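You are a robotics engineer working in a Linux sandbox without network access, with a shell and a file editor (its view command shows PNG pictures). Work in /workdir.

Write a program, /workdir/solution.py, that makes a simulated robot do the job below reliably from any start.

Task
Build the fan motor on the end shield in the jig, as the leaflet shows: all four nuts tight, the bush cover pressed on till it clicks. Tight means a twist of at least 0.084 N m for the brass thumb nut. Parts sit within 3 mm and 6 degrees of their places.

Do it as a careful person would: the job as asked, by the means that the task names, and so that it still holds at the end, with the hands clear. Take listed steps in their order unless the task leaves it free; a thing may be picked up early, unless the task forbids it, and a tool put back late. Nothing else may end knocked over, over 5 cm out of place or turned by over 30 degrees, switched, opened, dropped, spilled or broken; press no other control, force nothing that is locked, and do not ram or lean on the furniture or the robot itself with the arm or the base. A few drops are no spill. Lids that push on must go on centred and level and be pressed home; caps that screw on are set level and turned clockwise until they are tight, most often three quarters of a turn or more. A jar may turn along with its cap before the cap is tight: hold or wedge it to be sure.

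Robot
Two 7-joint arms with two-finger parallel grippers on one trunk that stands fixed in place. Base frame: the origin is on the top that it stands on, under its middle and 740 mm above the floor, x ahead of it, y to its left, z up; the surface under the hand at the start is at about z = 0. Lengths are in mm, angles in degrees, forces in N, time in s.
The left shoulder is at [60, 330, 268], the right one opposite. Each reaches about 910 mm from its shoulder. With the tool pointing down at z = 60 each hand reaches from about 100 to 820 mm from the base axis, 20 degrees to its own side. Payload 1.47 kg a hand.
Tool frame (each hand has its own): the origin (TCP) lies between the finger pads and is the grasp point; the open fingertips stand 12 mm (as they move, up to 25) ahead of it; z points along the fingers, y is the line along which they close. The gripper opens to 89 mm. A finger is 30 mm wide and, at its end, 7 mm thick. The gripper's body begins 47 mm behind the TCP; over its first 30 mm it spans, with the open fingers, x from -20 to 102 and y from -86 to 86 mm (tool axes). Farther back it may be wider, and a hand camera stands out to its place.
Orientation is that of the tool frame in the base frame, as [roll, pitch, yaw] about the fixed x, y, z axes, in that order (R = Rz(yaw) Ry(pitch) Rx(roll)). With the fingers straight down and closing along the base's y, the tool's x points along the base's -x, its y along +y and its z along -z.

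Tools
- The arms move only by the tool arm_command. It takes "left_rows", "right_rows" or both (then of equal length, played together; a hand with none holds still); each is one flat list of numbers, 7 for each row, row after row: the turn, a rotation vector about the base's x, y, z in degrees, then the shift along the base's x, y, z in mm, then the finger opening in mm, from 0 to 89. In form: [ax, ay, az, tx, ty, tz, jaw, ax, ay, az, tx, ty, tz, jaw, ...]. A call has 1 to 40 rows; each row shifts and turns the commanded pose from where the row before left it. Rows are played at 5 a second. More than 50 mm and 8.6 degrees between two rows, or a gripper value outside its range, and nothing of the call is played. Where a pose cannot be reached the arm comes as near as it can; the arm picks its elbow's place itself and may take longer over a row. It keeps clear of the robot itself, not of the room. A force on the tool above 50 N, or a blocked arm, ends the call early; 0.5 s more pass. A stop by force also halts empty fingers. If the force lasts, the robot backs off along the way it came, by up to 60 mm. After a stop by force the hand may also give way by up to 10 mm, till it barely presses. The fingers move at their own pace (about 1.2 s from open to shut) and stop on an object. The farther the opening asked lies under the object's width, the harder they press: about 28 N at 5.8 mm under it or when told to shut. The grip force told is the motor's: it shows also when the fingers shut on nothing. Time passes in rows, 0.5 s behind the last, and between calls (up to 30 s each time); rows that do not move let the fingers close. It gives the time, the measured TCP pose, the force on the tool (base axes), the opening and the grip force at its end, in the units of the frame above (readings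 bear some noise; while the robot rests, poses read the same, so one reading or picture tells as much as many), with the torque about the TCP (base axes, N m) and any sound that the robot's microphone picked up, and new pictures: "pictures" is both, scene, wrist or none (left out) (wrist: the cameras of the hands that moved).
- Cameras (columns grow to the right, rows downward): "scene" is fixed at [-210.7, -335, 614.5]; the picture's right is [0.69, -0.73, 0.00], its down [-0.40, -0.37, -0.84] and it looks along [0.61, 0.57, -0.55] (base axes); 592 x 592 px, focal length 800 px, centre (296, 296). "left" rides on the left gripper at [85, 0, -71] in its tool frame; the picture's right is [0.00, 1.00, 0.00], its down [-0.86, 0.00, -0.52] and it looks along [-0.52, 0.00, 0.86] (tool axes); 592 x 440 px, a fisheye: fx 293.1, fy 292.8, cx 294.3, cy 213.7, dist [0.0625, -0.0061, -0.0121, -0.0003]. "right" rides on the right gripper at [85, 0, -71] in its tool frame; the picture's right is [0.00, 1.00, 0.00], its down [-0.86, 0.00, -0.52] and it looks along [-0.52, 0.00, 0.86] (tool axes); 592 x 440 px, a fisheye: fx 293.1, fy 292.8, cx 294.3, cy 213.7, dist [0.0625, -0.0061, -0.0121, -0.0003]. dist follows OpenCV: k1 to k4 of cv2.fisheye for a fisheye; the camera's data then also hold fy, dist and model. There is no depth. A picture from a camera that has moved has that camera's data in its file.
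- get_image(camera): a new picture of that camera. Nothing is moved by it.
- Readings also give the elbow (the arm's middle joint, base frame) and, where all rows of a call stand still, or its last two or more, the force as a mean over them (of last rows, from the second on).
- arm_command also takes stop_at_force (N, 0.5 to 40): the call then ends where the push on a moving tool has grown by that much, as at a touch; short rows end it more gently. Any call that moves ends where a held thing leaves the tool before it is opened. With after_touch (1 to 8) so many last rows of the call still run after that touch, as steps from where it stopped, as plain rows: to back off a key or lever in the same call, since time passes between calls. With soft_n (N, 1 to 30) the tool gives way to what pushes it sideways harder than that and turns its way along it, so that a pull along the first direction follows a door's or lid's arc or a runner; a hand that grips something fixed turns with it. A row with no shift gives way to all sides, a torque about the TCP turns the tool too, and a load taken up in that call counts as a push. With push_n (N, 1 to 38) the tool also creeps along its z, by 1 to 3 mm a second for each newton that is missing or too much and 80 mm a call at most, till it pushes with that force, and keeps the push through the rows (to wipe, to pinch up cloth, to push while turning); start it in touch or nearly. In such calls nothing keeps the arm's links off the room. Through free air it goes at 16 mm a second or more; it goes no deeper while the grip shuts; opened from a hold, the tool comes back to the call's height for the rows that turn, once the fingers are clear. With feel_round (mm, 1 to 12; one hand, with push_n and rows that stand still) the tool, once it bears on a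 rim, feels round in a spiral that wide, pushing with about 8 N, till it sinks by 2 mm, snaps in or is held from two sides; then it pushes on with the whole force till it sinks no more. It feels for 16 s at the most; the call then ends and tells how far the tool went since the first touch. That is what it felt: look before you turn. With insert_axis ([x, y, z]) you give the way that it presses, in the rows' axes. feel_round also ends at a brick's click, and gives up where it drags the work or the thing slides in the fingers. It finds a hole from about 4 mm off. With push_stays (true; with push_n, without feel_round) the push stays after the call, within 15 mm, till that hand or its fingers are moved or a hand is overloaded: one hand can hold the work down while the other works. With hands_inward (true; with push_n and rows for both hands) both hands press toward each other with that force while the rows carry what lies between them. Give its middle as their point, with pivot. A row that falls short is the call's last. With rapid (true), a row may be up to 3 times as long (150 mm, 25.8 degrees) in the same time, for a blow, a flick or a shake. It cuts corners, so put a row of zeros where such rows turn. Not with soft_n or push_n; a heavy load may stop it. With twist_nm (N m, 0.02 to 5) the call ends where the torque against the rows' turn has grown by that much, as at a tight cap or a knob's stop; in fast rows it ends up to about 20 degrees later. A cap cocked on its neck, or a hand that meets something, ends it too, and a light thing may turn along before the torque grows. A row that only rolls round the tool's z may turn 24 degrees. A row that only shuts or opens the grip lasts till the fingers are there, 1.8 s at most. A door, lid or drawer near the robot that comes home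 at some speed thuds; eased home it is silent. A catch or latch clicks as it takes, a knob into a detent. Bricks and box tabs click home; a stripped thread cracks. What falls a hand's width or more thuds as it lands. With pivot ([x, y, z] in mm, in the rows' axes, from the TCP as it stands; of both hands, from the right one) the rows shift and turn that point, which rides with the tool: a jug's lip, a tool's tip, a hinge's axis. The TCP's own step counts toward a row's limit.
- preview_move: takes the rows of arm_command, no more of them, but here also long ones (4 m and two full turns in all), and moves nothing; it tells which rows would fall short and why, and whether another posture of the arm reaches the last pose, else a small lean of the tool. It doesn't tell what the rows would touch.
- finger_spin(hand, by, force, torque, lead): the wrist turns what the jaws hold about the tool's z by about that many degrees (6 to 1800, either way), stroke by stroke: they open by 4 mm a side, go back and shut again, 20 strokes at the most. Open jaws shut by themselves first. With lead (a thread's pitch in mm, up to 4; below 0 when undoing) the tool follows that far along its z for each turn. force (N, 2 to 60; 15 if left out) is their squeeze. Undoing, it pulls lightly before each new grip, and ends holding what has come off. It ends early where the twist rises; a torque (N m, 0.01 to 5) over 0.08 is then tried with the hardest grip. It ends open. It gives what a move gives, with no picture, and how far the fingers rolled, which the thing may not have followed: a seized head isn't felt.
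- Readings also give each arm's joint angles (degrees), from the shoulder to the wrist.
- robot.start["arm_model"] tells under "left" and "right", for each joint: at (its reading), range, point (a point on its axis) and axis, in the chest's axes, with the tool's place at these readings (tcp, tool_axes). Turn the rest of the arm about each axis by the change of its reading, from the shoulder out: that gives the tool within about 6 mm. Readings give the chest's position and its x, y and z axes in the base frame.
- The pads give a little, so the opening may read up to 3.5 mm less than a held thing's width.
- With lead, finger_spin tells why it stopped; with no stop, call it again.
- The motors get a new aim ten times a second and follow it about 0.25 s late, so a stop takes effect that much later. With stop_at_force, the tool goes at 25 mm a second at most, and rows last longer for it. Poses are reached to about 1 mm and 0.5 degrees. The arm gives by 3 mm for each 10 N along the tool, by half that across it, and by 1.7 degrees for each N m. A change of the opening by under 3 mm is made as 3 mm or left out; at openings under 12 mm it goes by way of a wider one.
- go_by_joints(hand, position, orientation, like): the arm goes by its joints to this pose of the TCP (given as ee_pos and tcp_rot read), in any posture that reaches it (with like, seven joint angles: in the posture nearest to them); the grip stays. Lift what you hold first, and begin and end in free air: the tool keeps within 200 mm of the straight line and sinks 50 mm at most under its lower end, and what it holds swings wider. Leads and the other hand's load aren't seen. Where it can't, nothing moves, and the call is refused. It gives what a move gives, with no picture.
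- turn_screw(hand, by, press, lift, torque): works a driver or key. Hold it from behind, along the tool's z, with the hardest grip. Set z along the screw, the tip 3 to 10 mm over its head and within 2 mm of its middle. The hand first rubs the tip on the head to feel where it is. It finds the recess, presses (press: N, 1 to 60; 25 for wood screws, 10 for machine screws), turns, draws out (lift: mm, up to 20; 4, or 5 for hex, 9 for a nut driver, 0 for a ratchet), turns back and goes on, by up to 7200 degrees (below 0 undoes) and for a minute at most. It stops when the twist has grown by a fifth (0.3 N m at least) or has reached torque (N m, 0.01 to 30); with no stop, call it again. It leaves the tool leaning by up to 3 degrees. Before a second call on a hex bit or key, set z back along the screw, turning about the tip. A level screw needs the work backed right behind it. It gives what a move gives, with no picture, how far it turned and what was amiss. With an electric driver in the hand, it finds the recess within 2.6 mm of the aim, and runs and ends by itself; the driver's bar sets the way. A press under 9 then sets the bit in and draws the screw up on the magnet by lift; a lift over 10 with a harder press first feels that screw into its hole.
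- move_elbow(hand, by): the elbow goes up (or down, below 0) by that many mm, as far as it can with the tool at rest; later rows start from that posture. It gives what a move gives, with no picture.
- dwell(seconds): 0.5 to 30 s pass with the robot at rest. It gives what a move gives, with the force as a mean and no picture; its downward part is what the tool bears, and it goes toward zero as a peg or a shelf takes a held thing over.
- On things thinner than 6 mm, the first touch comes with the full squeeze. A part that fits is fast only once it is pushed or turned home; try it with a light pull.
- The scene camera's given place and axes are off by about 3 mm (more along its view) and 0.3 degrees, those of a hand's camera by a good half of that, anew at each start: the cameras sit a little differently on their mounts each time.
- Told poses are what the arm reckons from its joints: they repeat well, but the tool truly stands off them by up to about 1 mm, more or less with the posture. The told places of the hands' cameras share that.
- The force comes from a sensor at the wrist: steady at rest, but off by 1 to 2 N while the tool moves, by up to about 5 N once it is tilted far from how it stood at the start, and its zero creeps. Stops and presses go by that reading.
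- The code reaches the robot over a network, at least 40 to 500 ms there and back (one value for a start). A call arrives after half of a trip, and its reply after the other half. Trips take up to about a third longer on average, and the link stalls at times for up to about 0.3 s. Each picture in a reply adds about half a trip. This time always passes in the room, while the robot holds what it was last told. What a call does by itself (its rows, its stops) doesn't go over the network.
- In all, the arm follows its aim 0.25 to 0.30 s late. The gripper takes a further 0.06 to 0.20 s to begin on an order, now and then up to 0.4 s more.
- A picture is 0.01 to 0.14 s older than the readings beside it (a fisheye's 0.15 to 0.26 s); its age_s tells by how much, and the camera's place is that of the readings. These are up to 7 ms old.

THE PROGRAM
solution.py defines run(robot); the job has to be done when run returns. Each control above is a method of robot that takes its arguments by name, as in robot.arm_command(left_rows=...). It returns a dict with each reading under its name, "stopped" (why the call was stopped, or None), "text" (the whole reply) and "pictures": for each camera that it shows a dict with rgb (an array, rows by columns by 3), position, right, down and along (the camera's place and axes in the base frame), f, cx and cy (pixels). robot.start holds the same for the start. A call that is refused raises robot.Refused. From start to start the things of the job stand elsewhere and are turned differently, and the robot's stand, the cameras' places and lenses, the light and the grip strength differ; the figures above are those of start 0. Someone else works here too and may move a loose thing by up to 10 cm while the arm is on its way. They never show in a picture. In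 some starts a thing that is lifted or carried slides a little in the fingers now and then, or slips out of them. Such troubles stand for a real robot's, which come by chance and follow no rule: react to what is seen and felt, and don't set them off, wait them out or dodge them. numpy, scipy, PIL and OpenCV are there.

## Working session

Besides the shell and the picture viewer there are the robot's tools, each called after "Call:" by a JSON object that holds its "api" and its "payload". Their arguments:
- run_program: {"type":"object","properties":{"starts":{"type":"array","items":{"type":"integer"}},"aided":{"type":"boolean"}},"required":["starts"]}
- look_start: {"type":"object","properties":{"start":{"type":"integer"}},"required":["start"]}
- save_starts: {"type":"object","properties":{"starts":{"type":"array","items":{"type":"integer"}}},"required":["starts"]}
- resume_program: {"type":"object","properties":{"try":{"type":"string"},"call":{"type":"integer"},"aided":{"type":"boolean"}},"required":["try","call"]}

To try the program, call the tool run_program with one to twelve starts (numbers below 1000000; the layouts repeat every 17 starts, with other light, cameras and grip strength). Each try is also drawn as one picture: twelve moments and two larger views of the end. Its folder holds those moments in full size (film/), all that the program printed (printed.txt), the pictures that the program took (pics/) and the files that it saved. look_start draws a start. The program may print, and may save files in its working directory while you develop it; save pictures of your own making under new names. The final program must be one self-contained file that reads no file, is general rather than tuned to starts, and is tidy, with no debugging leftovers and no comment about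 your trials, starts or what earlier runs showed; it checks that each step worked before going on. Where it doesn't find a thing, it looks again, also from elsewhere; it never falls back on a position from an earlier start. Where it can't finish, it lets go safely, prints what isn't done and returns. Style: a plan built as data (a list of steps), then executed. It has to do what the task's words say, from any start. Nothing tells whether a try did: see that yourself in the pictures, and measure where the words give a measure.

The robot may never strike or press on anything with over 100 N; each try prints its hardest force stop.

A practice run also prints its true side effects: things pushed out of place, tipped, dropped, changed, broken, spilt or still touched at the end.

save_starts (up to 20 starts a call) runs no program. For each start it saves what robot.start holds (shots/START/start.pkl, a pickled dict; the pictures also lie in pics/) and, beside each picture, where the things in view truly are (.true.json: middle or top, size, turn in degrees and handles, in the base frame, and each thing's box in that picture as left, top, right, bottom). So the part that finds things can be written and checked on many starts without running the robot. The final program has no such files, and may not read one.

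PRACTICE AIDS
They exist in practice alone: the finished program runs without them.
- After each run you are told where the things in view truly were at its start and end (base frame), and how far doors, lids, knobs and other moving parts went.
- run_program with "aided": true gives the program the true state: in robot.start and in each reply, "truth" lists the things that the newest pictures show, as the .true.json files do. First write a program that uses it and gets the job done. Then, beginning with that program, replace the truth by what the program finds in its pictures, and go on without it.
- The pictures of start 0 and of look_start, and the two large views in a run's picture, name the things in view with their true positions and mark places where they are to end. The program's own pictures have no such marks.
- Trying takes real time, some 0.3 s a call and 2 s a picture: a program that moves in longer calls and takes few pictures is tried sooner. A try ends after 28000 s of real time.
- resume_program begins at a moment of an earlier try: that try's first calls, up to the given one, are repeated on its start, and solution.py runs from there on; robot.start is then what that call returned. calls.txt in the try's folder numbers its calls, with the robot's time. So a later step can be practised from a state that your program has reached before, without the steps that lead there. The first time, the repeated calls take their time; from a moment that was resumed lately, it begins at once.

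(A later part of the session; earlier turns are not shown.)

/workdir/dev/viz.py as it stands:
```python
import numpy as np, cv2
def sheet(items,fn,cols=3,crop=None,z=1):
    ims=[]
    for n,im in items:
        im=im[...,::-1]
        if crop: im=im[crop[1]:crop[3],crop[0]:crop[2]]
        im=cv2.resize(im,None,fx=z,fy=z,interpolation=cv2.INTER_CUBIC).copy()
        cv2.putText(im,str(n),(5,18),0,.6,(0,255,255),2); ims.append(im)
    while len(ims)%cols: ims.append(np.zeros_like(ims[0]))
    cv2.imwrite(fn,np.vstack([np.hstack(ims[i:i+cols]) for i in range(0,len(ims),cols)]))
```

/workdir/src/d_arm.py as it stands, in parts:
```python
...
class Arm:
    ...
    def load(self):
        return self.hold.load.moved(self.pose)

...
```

```bash
cd /workdir/dev; cat wrap.py; cat probe11.py; cat probe10.py; python3 - <<'E'
import cv2,json,numpy as np
from viz import sheet
d='/workdir/runs/051_start735/pics/'
ns=[511,515,539,543,565,570,574,597,602,609,632,636,640,645,651,657]
for n in ns+[664,670,676,683,689,695]:
    j=json.load(open(d+f'{n}_left.json')); print(n,j['position'],j['right'])
sheet([(n,cv2.imread(d+f'{n}_left.png')[...,::-1]) for n in ns],'/tmp/a.png',4,z=0.7)
E
```

```text
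# ======== development wrapper ========
import pickle as _pk, hashlib as _hl, time as _tm, traceback as _tb
np.set_printoptions(precision=1, suppress=True, linewidth=250)
_LOG = open('log.txt', 'w'); _META = open('meta.pkl', 'wb'); _T0 = _tm.time()
_N = {'bronze bush':BUSH,'wound stator':STATOR,'cage rotor':ROTOR,'blue spacer':SPACER,'front end shield':FRONT_SHIELD,'white shaft collar':COLLAR,'box capacitor':CAPACITOR,'brass thumb nut':NUT,'black bush cover':COVER,'felt oil ring':FELT,'red fibre washer':WASHER}
class _S: n = 0; truth = None; job = None; clock = 0; tag = ''; step = -1
def log(*a): print(*a, file=_LOG, flush=True)
def _save(**k): _pk.dump(k, _META); _META.flush()
def _d(t): return f'{t.part.name}@{t.middle} ax{t.pose[:3,2].round(2).tolist()} yaw{bearing(t.pose[:3,0]):.0f}'
def _true(t):
    c = [x for x in _S.truth or [] if _N.get(x['name']) is t.part]
    return min(c, key=lambda x: norm(x['centre'] - t.middle)) if c else None
def _ts(t):
    x = _true(t); return '' if not x else f"TRUE {x['centre']} yaw {x['yaw']} tilt {x['tilt']} z {x['foot_top_z']}"
def _aside(o, h):
    b = np.array([60, 330 if h == 'left' else -330, 0]); w = o[h+'_ee_pos'] + Rotation.from_euler('xyz', o[h+'_tcp_rot'], degrees=True).apply((0, 0, -247))
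    return np.cross(unit((w - b) * (1, 1, 0)), o[h+'_elbow'] - b)[2]
class _Proxy:
    def __init__(s, r): s.r = r; s.start = r.start; s.Refused = r.Refused
    def __getattr__(s, name):
        def call(**kw):
            try: o = getattr(s.r, name)(**kw)
            except s.Refused as e: log('  REFUSED', name, e); raise
            finally: _S.n += 1
            h = kw.get('hand') or ('left' if 'left_rows' in kw else 'right'); rows = kw.get(h + '_rows', [])
            ex = [l[:230] for l in o['text'].split('\n') if not l.startswith(('left_', 'right_', 'chest', 'clock', 'left joints', 'right joints', 'truth', 'head pan', 'hardest press', 'stops so far'))]
            ex = ['TOUCH' if 'as was asked' in l else l for l in ex]
            if name == 'preview_move':
                if 'every row' not in o['text']: log('  .', _S.n, 'preview', h[0], ex)
                return o
            if o.get('pictures'): _S.truth = o.get('truth')
            _S.clock = o['clock']; opt = {k: v for k, v in kw.items() if 'rows' not in k and k not in ('hand', 'like', 'orientation', 'position')}
            log('  .', _S.n, f"{o['clock']:.0f}s", h[0], name if name != 'arm_command' else f'{len(rows)//7}r j{rows[-1]:.0f}', *(f'{k[:7]}={v}' for k, v in opt.items()), np.array(o[h+'_ee_pos']), 'F', np.array(o[h+'_contact_force']), 'w', o[h+'_width'], o[h+'_finger_force'], 'e%.0f/%.0f' % (o[h+'_joint angles'][2], _aside(o, h)), *ex, *(['OFF', np.round(kw['like']), np.round(o[h+'_joint angles'])] if 'like' in kw and max(abs(np.subtract(kw['like'], o[h+'_joint angles']))) > 8 else []))
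            return o
        return call
def _trace(cls, name, before=None, after=None):
    f = getattr(cls, name)
    def g(*a, **k):
        old = _S.tag
        if cls is Job and name != 'check_load': _S.tag = name
        try:
            if before: before(*a, **k)
            r = f(*a, **k)
            if after: after(r, *a, **k)
            return r
        finally: _S.tag = old
    setattr(cls, name, g)
def _state(job):
    b = job.bench
    return b and dict(jig=b.motor.pose, leaflet=b.room[-1].pose, room_jig=b.room[len(ROBOT)].pose, loose=[(t.part.name, t.pose, t.ends_known) for t in b.loose], step=len(PLAN) - len(b.unfitted), mounts=[a.mount for a in job.arms], homes=[a.home for a in job.arms], jaws=[a.jaw for a in job.arms])
def _shot(r, arm):
    _save(kind='shot', n=_S.n, tag=_S.tag, md5=_hl.md5(r[0]['rgb'].tobytes()).hexdigest(), cam={k: v for k, v in r[0].items() if k != 'rgb'}, tool=r[1], w=r[2], mount=arm.mount, hand=arm.name, truth=_S.truth, state=_state(_S.job), load=arm.hold and (arm.hold.load.part.name, arm.hold.load.pose, arm.hold.width))
_trace(Arm, 'shoot', after=_shot)
def _init(r, job, robot): _S.job = job
_trace(Job, '__init__', after=_init)
def _fit(job, step):
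    st = _state(job); log(f"STEP {st['step']} {step.part.name} call {_S.n} t {_S.clock:.0f} real {_tm.time()-_T0:.0f}"); _save(kind='step', n=_S.n, state=st)
_trace(Job, 'fit', before=_fit)
_trace(Job, 'survey', after=lambda r, job, *a: log('SURVEY jig', job.bench.motor.pose[:3, 3], round(bearing(job.bench.motor.pose[:3, 0]), 1), 'missing', [p.name for p in job.bench.missing()]))
_trace(Job, 'find'); _trace(Job, 'fetch'); _trace(Job, 'set_down')
_trace(Job, 'take', before=lambda job, t, m: log(' TAKE', m.arm.name[0], 'use' if m.hold.useful else 'SHIFT', _d(t), m.arm.stance(m.grasp).round(), '>', m.arm.stance(m.release).round()))
_trace(Bench, 'inspect', after=lambda r, b, v, t: log(' INSPECT', _d(t), '->', r and _d(r), 'score %.2f' % _S.score, _ts(r or t)))
def _cl(job, arm): _S.before = arm.hold.load
_trace(Job, 'check_load', before=_cl, after=lambda r, job, arm, *a: arm.hold and log(' LOAD shift', arm.hold.load.middle - _S.before.middle, 'lean %.1f' % arm.hold.upright_lean, _d(arm.load), _ts(arm.load)))
_trace(Job, 'insert', after=lambda r, job, arm, rel, step: log(' INSERTED', r, 'height %.1f' % job.height(arm, step), 'off', apply(inv(job.bench.motor.pose), arm.load.pose[:3, 3]) - step.seat))
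def _vf(r, view, body, *a, **k):
    if body.shape is SHAFT_TIP: return
    if _S.tag in ('insert', 'set_down') or _S.tag == 'survey' and a[0][2] == 2: log('   fit', getattr(getattr(body, 'part', None), 'name', len(body.shape)), 'share %.2f' % r[1], r[0].middle - body.middle, 'turn %.1f' % turn_between(r[0].pose, body.pose))
_ft = find_tip
def find_tip(*a):
    r = _ft(*a); log('   TIP', r[:3, 3]); return r
_ex = examine
def examine(*a):
    r = _ex(*a); _S.score = r[1]; return r
_trace(Arm, 'calibrate', after=lambda r, arm, *a: log('CAL', arm.name, arm.mount[:3, 3] - CAMERA[:3, 3]))
_trace(View, 'fit', after=_vf)
def _after(r, job, step):
    if AIDED_CHECK and _S.truth is not None:
        arm = max(job.arms, key=lambda a: stride(a.pose, a.home)); _S.tag = 'after'; arm.look()
        log(' AFTER', step.part.name, apply(job.bench.motor.pose, step.seat), _ts(Thing(step.part.shape, job.bench.motor.pose @ frame(step.seat), step.part)))
_trace(Job, 'fit', after=_after)
def _err(name):
    f = getattr(Job, name)
    def g(*a):
        try: return f(*a)
        except BaseException as e: log(' TROUBLE', name, e); raise
    setattr(Job, name, g)
_err('fit'); _err('recover'); _err('survey')
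_soe = hollowness
def hollowness(view, nut):
    r = _soe(view, nut); x = _true(nut)
    t = None if not x else x['tilt'] > 90 if nut.upright else bool(heading(x['yaw']) @ nut.pose[:3, 2] > 0)
    log(' OPEN_END %.2f' % r, 'true', t); _save(kind='nut', n=_S.n, pose=nut.pose, said=r, true=t)
    return r
_run = run
def run(robot):
    try: _run(_Proxy(robot))
    except BaseException:
        log(_tb.format_exc()); print(_tb.format_exc()[-300:])
    log(f'END t {_S.clock:.0f} real {_tm.time()-_T0:.0f}')
OVERTURN, ON_BAR, ON_PLATE, N_BAR, N_PLATE = [], [2, 6], [0, 1, 2, 6, 8, 14], 2, 2
def _lies(job, robot, arm, part, tag):
    seen = {}
    for c in (arm.name, 'scene'):
        for t in robot.r.get_image(camera=c).get('truth') or []:
            if _N.get(t['name']) is part: seen[tuple(t['centre'])] = t
    out = [f"jig{apply(inv(job.bench.motor.pose), t['centre']).round()} tilt {t['tilt']}" for t in seen.values()
           if not any(norm(o.middle - t['centre']) < 8 for o in job.bench.of_kind(part))]
    log(' ' + tag, part.name, *out); return ' '.join(out)
def _overturn(job, step):
    b = job.bench; thing, move = job.approach(step)
    hold = hold_of(thing, thing.shape, 0, -45, 8 if step.part is COVER else 0, 8, True, False)
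    for arm in job.arms:
        for grasp in b.grasps(arm, thing, hold, 3):
            for release in islice(b.settings(arm, hold, thing.flipped()), 3):
                m = Move(arm, hold, grasp, release)
                if b.connects(thing, m) and job.can_go(arm, 70, above(grasp, hold), grasp) and job.can_go(arm, 70, raised(release, 60), release):
                    job.take(thing, m)
                    st = arm.stance(release); st[4] = 80; st[2] += 22
                    job.travel(arm, raised(release, 40)); arm.follow([arm.pose_at(*st)], 10, touch=4)
                    arm.let_go(12); arm.rise(45, 8); job.last_seen = release
                    return arm
    raise Trouble('probe cannot overturn')
def _put(job, step, rng, spots):
    b = job.bench; move = job.fetch(step); arm = move.arm; hold = arm.hold; J = b.motor.pose
    for spot in spots:
        for facing in rng.permutation(np.arange(0, 360, 30)):
            for up in (4, 15, 30):
                pose = raised(hold.bringing(apply(J, spot), facing, 0), up)
                if arm.reaches(pose, 3) and b.admits(arm, pose, hold.width + 8, 2) and b.is_clear([hold.load.moved(pose)], 1) and exists(b.routes(arm, arm.pose, raised(pose, 100), arm.width, hold)) and job.can_go(arm, 60, raised(pose, 100), pose):
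                    job.travel(arm, raised(pose, 100)); arm.follow([pose], 6, touch=4)
                    if step.part is NUT and rng.random() < .7:
                        arm.hold = None; arm.jaw = hold.width + 8
                        arm.play([pose @ frame((0, 3 * k, 0)) for k in (0, 0, 0, 1, 2, 3)])
                    else: arm.let_go(8)
                    arm.rise(100, 10); job.last_seen = pose
                    return arm
    raise Trouble('probe cannot put')
def _run(robot):
    rng = np.random.default_rng(int(abs(robot.start['pictures']['scene']['rgb'].astype(int).sum())))
    job = Job(robot); job.survey([s.part for s in PLAN]); b = job.bench
    todo = [(k, 'over') for k in OVERTURN] + [(k, 'bar') for k in rng.choice(ON_BAR, N_BAR, replace=False)] + [(k, 'plate') for k in rng.choice(ON_PLATE, N_PLATE, replace=False)]
    with suppress(*job.troubles): job.carry_out(PLAN[1])
    for k, how in todo:
        step = PLAN[k]; log('PROBE', k, how, step.part.name, 'call', _S.n); job.vain_searches = 0; fell = '?'; notes = []
        try:
            if how == 'over': arm = _overturn(job, step)
            elif how == 'bar': arm = _put(job, step, rng, [(120 + rng.uniform(-4, 4), y + rng.uniform(-3, 3), 8) for y in rng.permutation([145, 190, 190, 247])])
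            else:
                ps = [p for p in np.c_[rng.uniform(-48, 68, 200), rng.uniform(-63, 63, 200), np.full(200, 20)] if b.motor.distance(apply(b.motor.pose, p + (0, 0, 14))) > 10]
                arm = _put(job, step, rng, ps[:12])
            spared = b.of_kind(step.part)
            fell = _lies(job, robot, arm, step.part, 'FELL')
            job.search_ledges(); log(' LEDGE', *[_d(t) for t in b.loose if t.floor])
            if not [t for t in b.of_kind(step.part) if t.floor]: notes.append('not on ledge'); job.vain_searches = 2
            kinds = b.of_kind; b.of_kind = lambda part: [t for t in kinds(part) if not any(apart(t.pose, s.pose) < 8 for s in spared)]
            for tries in range(3):
                try: job.recover(); move = job.fetch(step); break
                except job.troubles as e: notes.append(str(e)); log(' TROUBLE', e)
            else: raise Impasse('gave up')
            arm = move.arm; _S.tag = 'held'; arm.look(); t = _true(arm.load)
            result = f"HELD tilt {t and t['tilt']} off {t and (t['centre'] - arm.load.middle).round()}"
            if (k, how) == (2, 'bar'):
                job.fetch = lambda step: move
                try: job.fit(step)
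                finally: del job.fetch
                result += ' FITTED ' + _lies(job, robot, arm, FELT, 'END')
        except (Impasse, *job.troubles) as e: result = f'FAILED {e}'
        b.__dict__.pop('of_kind', None)
        log('RESULT', how, step.part.name, fell, '=>', result, notes); print(how, step.part.name, fell, '=>', result, len(notes))
        with suppress(*job.troubles): job.recover()
_wrapped = run
def run(robot):
    _wrapped(robot)
    raise SystemError('end of probe')
OVERTURN, ON_BAR, ON_PLATE, N_BAR, N_PLATE = [14, 7], [2, 6], [0, 1, 2, 5, 6, 8, 8, 14, 15], 1, 2
def _lies(job, robot, arm, part, tag):
    seen = {}
    for c in (arm.name, 'scene'):
        for t in robot.r.get_image(camera=c).get('truth') or []:
            if _N.get(t['name']) is part: seen[tuple(t['centre'])] = t
    out = [f"jig{apply(inv(job.bench.motor.pose), t['centre']).round()} tilt {t['tilt']}" for t in seen.values()
           if not any(norm(o.middle - t['centre']) < 8 for o in job.bench.of_kind(part))]
    log(' ' + tag, part.name, *out); return ' '.join(out)
def _overturn(job, step):
    b = job.bench; thing, move = job.approach(step)
    hold = hold_of(thing, thing.shape, 0, -45, 8 if step.part is COVER else 0, 8, True, False)
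    for arm in job.arms:
        for grasp in b.grasps(arm, thing, hold, 3):
            for release in islice(b.settings(arm, hold, thing.flipped()), 3):
                m = Move(arm, hold, grasp, release)
                if b.connects(thing, m) and job.can_go(arm, 70, above(grasp, hold), grasp) and job.can_go(arm, 70, raised(release, 60), release):
                    job.take(thing, m)
                    st = arm.stance(release); st[4] = 80; st[2] += 22
                    job.travel(arm, raised(release, 40)); arm.follow([arm.pose_at(*st)], 10, touch=4)
                    arm.let_go(12); arm.rise(45, 8); job.last_seen = release
                    return arm
    raise Trouble('probe cannot overturn')
def _put(job, step, rng, spots):
    b = job.bench; move = job.fetch(step); arm = move.arm; hold = arm.hold; J = b.motor.pose
    for spot in spots:
        for facing in rng.permutation(np.arange(0, 360, 30)):
            for up in (4, 15, 30):
                pose = raised(hold.bringing(apply(J, spot), facing, 0), up)
                if arm.reaches(pose, 3) and b.admits(arm, pose, hold.width + 8, 2) and b.is_clear([hold.load.moved(pose)], 1) and exists(b.routes(arm, arm.pose, raised(pose, 100), arm.width, hold)) and job.can_go(arm, 60, raised(pose, 100), pose):
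                    job.travel(arm, raised(pose, 100)); arm.follow([pose], 6, touch=4)
                    if step.part is NUT and rng.random() < .7:
                        arm.hold = None; arm.jaw = hold.width + 8
                        arm.play([pose @ frame((0, 3 * k, 0)) for k in (0, 0, 0, 1, 2, 3)])
                    else: arm.let_go(8)
                    arm.rise(100, 10); job.last_seen = pose
                    return arm
    raise Trouble('probe cannot put')
def _run(robot):
    rng = np.random.default_rng(int(abs(robot.start['pictures']['scene']['rgb'].astype(int).sum())))
    job = Job(robot); job.survey([s.part for s in PLAN]); b = job.bench
    todo = [(k, 'over') for k in OVERTURN] + [(k, 'bar') for k in rng.choice(ON_BAR, N_BAR, replace=False)] + [(k, 'plate') for k in rng.choice(ON_PLATE, N_PLATE, replace=False)]
    for k, how in todo:
        step = PLAN[k]; log('PROBE', k, how, step.part.name, 'call', _S.n); job.vain_searches = 0; fell = '?'; notes = []
        try:
            if how == 'over': arm = _overturn(job, step)
            elif how == 'bar': arm = _put(job, step, rng, [(120 + rng.uniform(-4, 4), y + rng.uniform(-3, 3), 8) for y in rng.permutation([145, 190, 190, 247])])
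            else:
                ps = [p for p in np.c_[rng.uniform(-48, 68, 200), rng.uniform(-63, 63, 200), np.full(200, 20)] if b.motor.distance(apply(b.motor.pose, p + (0, 0, 14))) > 10]
                arm = _put(job, step, rng, ps[:12])
            spared = b.of_kind(step.part)
            fell = _lies(job, robot, arm, step.part, 'FELL')
            kinds = b.of_kind; b.of_kind = lambda part: [t for t in kinds(part) if not any(apart(t.pose, s.pose) < 8 for s in spared)]
            for tries in range(5):
                try: job.recover(); move = job.fetch(step); break
                except job.troubles as e: notes.append(str(e)); log(' TROUBLE', e)
            else: raise Impasse('gave up')
            arm = move.arm; _S.tag = 'held'; arm.look(); t = _true(arm.load)
            result = f"HELD tilt {t and t['tilt']} off {t and (t['centre'] - arm.load.middle).round()}"
        except (Impasse, *job.troubles) as e: result = f'FAILED {e}'
        b.__dict__.pop('of_kind', None)
        log('RESULT', how, step.part.name, fell, '=>', result, notes); print(how, step.part.name, fell, '=>', result, len(notes))
        with suppress(*job.troubles): job.recover()
_wrapped = run
def run(robot):
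    _wrapped(robot)
    raise SystemError('end of probe')
511 [524.1, 334.8, 137.9] [0.8673, -0.4978, 0.0023]
515 [524.0, 334.2, 96.8] [0.8629, -0.5053, 0.0019]
539 [534.1, 445.1, 142.2] [0.2376, -0.9714, -0.0006]
543 [531.4, 446.0, 102.9] [0.2378, -0.9713, -0.0011]
565 [243.9, -170.4, 137.5] [-0.6157, -0.788, -0.0009]
570 [79.0, -77.1, 137.5] [0.365, 0.931, -0.0012]
574 [80.6, -77.5, 97.5] [0.3651, 0.931, -0.0009]
597 [533.1, 444.4, 142.1] [0.2405, -0.9707, 0.0015]
602 [530.8, 446.8, 102.5] [0.2403, -0.9707, 0.0009]
609 [408.8, 137.5, 247.8] [-0.7109, -0.7033, -0.0005]
632 [311.0, 82.9, 138.0] [-0.2867, -0.958, -0.0037]
636 [146.6, 50.7, 137.7] [-0.665, 0.7468, -0.0044]
640 [149.0, 48.8, 96.9] [-0.6781, 0.735, -0.0046]
645 [290.7, 179.4, 137.3] [0.6769, -0.7362, -0.0014]
651 [288.7, 178.6, 137.1] [0.671, -0.7414, -0.0014]
657 [292.3, 173.8, 137.1] [0.629, -0.7774, -0.0028]
664 [292.4, 172.8, 137.7] [0.622, -0.783, 0.006]
670 [292.0, 174.2, 137.1] [0.6291, -0.7773, -0.0013]
676 [289.3, 177.4, 136.9] [0.6604, -0.7509, 0.0002]
683 [289.7, 177.6, 137.4] [0.6604, -0.7509, 0.0002]
689 [283.4, 183.4, 137.6] [0.7365, -0.6765, -0.0043]
695 [284.9, 181.9, 137.4] [0.7119, -0.7023, 0.0011]
```

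View /tmp/a.png

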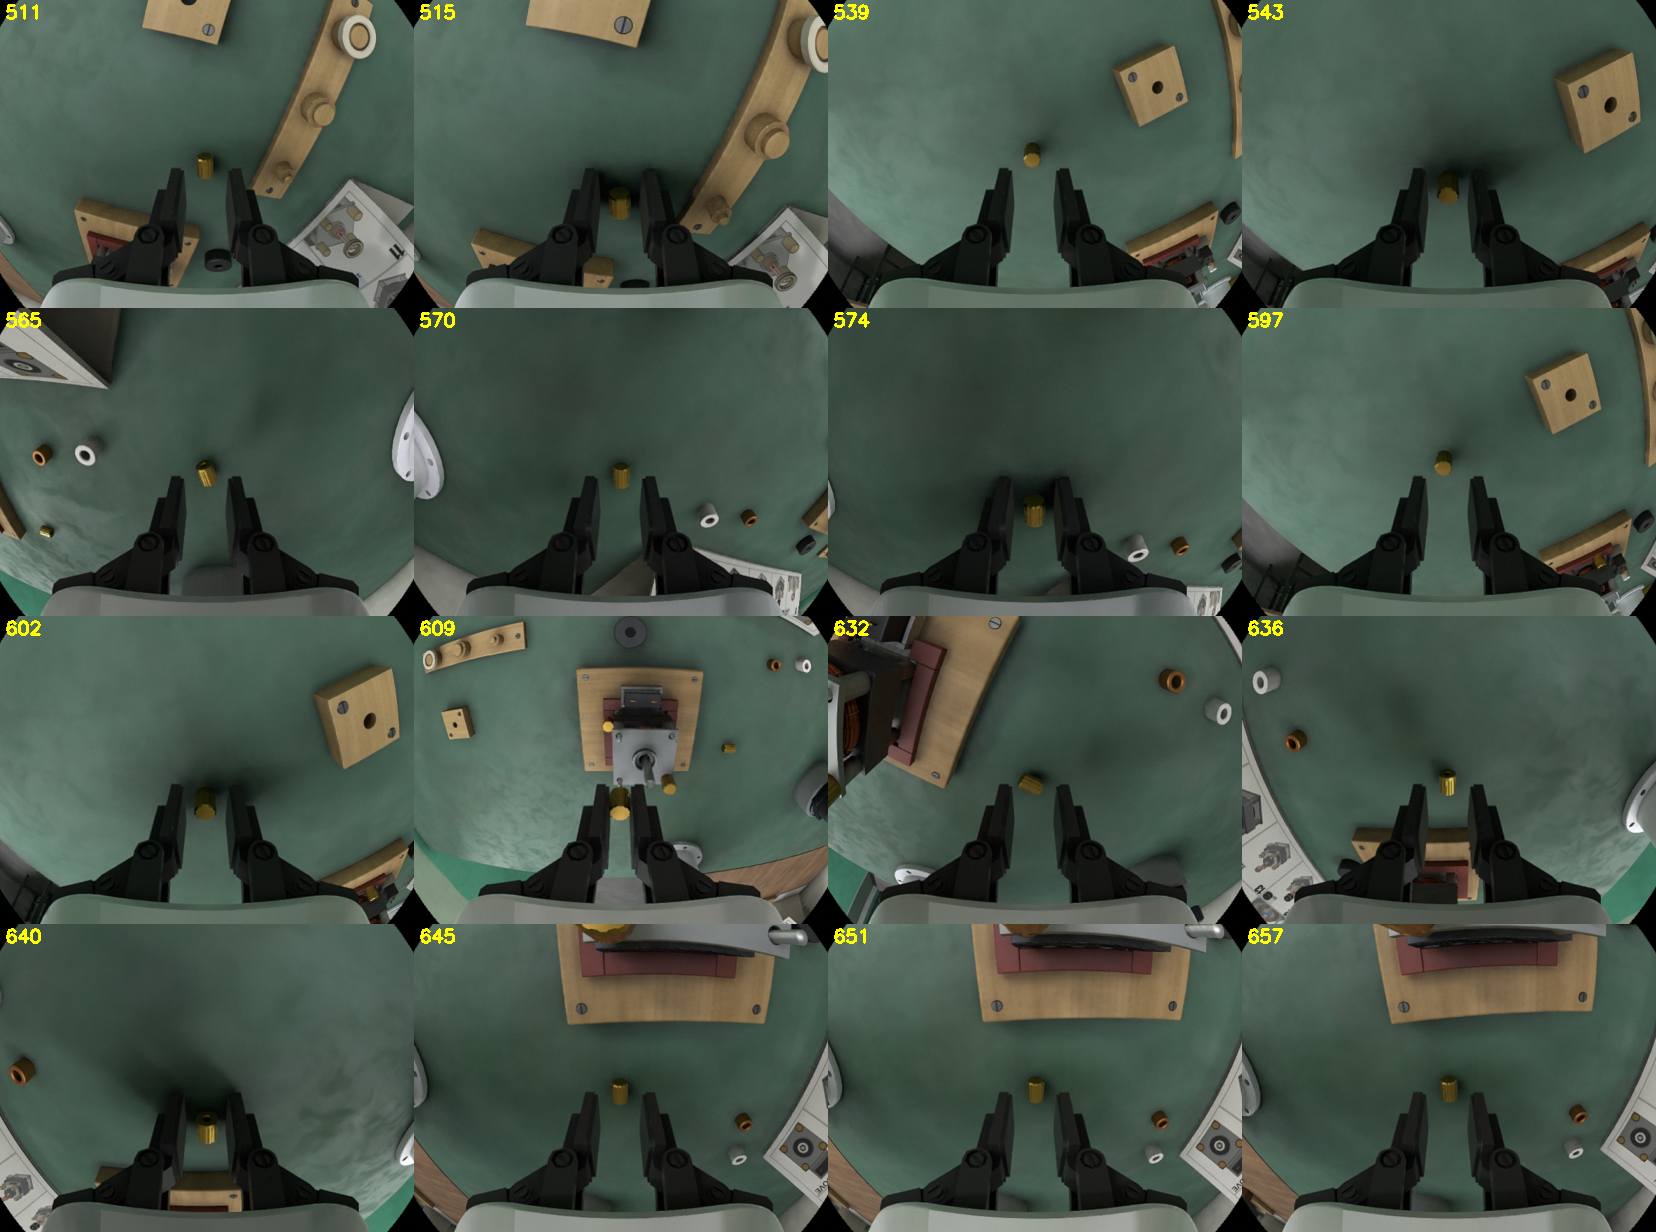

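```bash
cd /workdir; sed -n 1,226p src/a_geometry.py
```

```text
"""Builds the fan motor on the end shield in the jig, step by step as the leaflet shows.

Lengths are in mm, angles in degrees, forces in N. A pose is a 4 x 4 matrix. The hand cameras
find the jig and the parts by matching their models; touch tells whether a part has gone home.
"""
from contextlib import suppress
from dataclasses import dataclass, replace
from functools import cached_property, lru_cache
from itertools import islice, pairwise, product
from operator import itemgetter

import cv2
import numpy as np
from numpy.linalg import inv, norm
from scipy.spatial.transform import Rotation, Slerp


class Trouble(Exception):
    """Something did not go as planned; the step may be tried again."""


class Impasse(Exception):
    """A part is lost, or it is in the motor but not home; the job cannot go on."""


# ---------------------------------------------------------------- poses and solids

def frame(shift=(0, 0, 0), turn=(0, 0, 0)):
    pose = np.eye(4)
    pose[:3, :3] = Rotation.from_rotvec(turn, degrees=True).as_matrix()
    pose[:3, 3] = shift
    return pose


def raised(pose, height):
    return frame((0, 0, height)) @ pose


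def hand_pose(point, facing, lean=0):
    """Fingers down, with the camera on the side of that bearing. A lean raises the camera."""
    return frame(point, (0, 0, facing)) @ frame(turn=(180, 0, 0)) @ frame(turn=(0, lean, 0))


def apply(pose, points):
    return np.asarray(points, float) @ pose[:3, :3].T + pose[:3, 3]


def unit(vector):
    return vector / np.maximum(norm(vector, axis=-1, keepdims=True), 1e-9)


def wrap(angle, period=360):
    return (angle + period / 2) % period - period / 2


def bearing(vector):
    return np.degrees(np.arctan2(vector[1], vector[0]))


def heading(angle):
    return np.array([np.cos(np.radians(angle)), np.sin(np.radians(angle)), 0])


def corner(one, other, opposite):
    """The angle between two sides of a triangle."""
    return np.degrees(np.arccos(np.clip((one ** 2 + other ** 2 - opposite ** 2) / (2 * one * other), -1, 1)))


def apart(one, other):
    """The level distance between two poses."""
    return norm(one[:2, 3] - other[:2, 3])


def turn_between(one, other):
    return np.degrees(Rotation.from_matrix(one[:3, :3].T @ other[:3, :3]).magnitude())


def stride(one, other):
    """About how far the outermost part of a hand goes from one pose to the other."""
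    return norm(one[:3, 3] - other[:3, 3]) + 2 * turn_between(one, other)


def glide(poses, step):
    """The same way, in even steps of that length and 8 degrees at the most."""
    turns = Rotation.from_matrix([pose[:3, :3] for pose in poses])
    points = np.array([pose[:3, 3] for pose in poses])
    times = np.cumsum([0] + [max(norm(a[:3, 3] - b[:3, 3]) / step, turn_between(a, b) / 8, 1e-6)
                             for a, b in pairwise(poses)])
    ticks = np.linspace(0, times[-1], int(np.ceil(times[-1])) + 1)
    points = np.transpose([np.interp(ticks, times, axis) for axis in points.T])
    return list(map(frame, points, Slerp(times, turns)(ticks).as_rotvec(degrees=True)))


def line(start, end):
    return np.linspace(start, end, int(np.clip(norm(np.subtract(end, start)) / 1.5, 2, 30)) + 1)


@dataclass(frozen=True)
class Round:
    """A cylinder along z, maybe with a bore. One without height is only a ring to look for."""
    radius: float
    low: float
    high: float
    x: float = 0
    y: float = 0
    bore: float = 0

    def shifted(self, x, y, z):
        return replace(self, x=self.x + x, y=self.y + y, low=self.low + z, high=self.high + z)

    def at(self, angle, radius, height):
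        return np.stack(np.broadcast_arrays(self.x + radius * np.cos(angle),
                                            self.y + radius * np.sin(angle), height), -1)

    def edges(self, eye):
        rings = {(radius, height) for radius in (self.radius, self.bore) if radius
                 for height in (self.low, self.high)}
        edges = [self.at(np.linspace(0, 2 * np.pi, int(np.clip(4 * radius, 10, 60))), radius, height)
                 for radius, height in sorted(rings)]
        if self.high > self.low:
            way = eye[:2] - (self.x, self.y)
            spread = np.arccos(self.radius / max(norm(way), self.radius))
            for angle in np.arctan2(way[1], way[0]) + np.array([spread, -spread]):
                edges.append(line(self.at(angle, self.radius, self.low), self.at(angle, self.radius, self.high)))
        return edges

    def crossing(self, start, way, grow):
        """For which t the lines start + t * way enter and leave."""
        offset = start[..., :2] - (self.x, self.y)
        square = (way[..., :2] ** 2).sum(-1)
        middle = -(offset * way[..., :2]).sum(-1) / square
        half = np.sqrt(np.maximum(middle ** 2 - ((offset ** 2).sum(-1) - (self.radius + grow) ** 2) / square, 0))
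        low, high = ((level - start[..., 2]) / way[..., 2] for level in (self.low - grow, self.high + grow))
        half = half * (self.high > self.low)
        return np.maximum(middle - half, np.minimum(low, high)), np.minimum(middle + half, np.maximum(low, high))

    def distance(self, points):
        side = np.hypot(points[..., 0] - self.x, points[..., 1] - self.y) - self.radius
        end = np.maximum(self.low - points[..., 2], points[..., 2] - self.high)
        return np.hypot(np.maximum(side, 0), np.maximum(end, 0)) + np.minimum(np.maximum(side, end), 0)


@dataclass(frozen=True)
class Block:
    """A box, given by its range along each axis."""
    x: tuple
    y: tuple
    z: tuple

    def shifted(self, *by):
        return Block(*((low + shift, high + shift) for (low, high), shift in zip((self.x, self.y, self.z), by)))

    def edges(self, eye):
        corners = list(product(self.x, self.y, self.z))
        return [line(a, b) for a, b in product(corners, corners) if a < b and np.not_equal(a, b).sum() == 1]

    def crossing(self, start, way, grow):
        low, high = np.transpose([self.x, self.y, self.z])
        near, far = (low - grow - start) / way, (high + grow - start) / way
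        return np.minimum(near, far).max(-1), np.maximum(near, far).min(-1)

    def distance(self, points):
        low, high = np.transpose([self.x, self.y, self.z])
        beyond = np.maximum(low - points, points - high)
        return norm(np.maximum(beyond, 0), axis=-1) + np.minimum(beyond.max(-1), 0)


@lru_cache(maxsize=None)
def wireframe(shape):
    return np.vstack([edge[::2] for solid in shape for edge in solid.edges(np.array([1e4, 0, 0]))])


@dataclass(frozen=True, eq=False)
class Body:
    """A tuple of solids at a pose."""
    shape: tuple
    pose: np.ndarray

    def moved(self, by):
        return replace(self, pose=by @ self.pose)

    @cached_property
    def points(self):
        return apply(self.pose, wireframe(self.shape))

    @cached_property
    def bounds(self):
        return self.points.min(0), self.points.max(0)

    @property
    def middle(self):
        points = wireframe(self.shape)
        return apply(self.pose, (points.min(0) + points.max(0)) / 2)

    def outline(self, eye):
        """Points on the edges that face the eye, and the way that the edges run there."""
        edges = [apply(self.pose, edge) for solid in self.shape for edge in solid.edges(apply(inv(self.pose), eye))]
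        points = np.vstack([edge[1:-1] for edge in edges])
        tangents = unit(np.vstack([edge[2:] - edge[:-2] for edge in edges]))
        shown = ~self.hides(points, eye)
        return points[shown], tangents[shown]

    def distance(self, points):
        local = apply(inv(self.pose), points)
        return np.min([solid.distance(local) for solid in self.shape], axis=0)

    def clears(self, other, margin):
        for one, two in ((self, other), (other, self)):
            low, high = two.bounds[0] - margin, two.bounds[1] + margin
            if (one.bounds[0] > high).any() or (one.bounds[1] < low).any():
                return True
            near = one.points[((one.points > low) & (one.points < high)).all(1)]
            if len(near) and two.distance(near).min() < margin:
                return False
        return True

    def hides(self, points, eye, grow=-0.15):
        back = inv(self.pose)
        start = apply(back, points)
        way = apply(back, eye) - start
        way[abs(way) < 1e-6] = 1e-6
        hidden = np.zeros(start.shape[:-1], bool)
        for solid in self.shape:
            enter, leave = solid.crossing(start, way, grow)
            hidden |= (enter < leave) & (leave > 0) & (enter < 1)
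        return hidden
```

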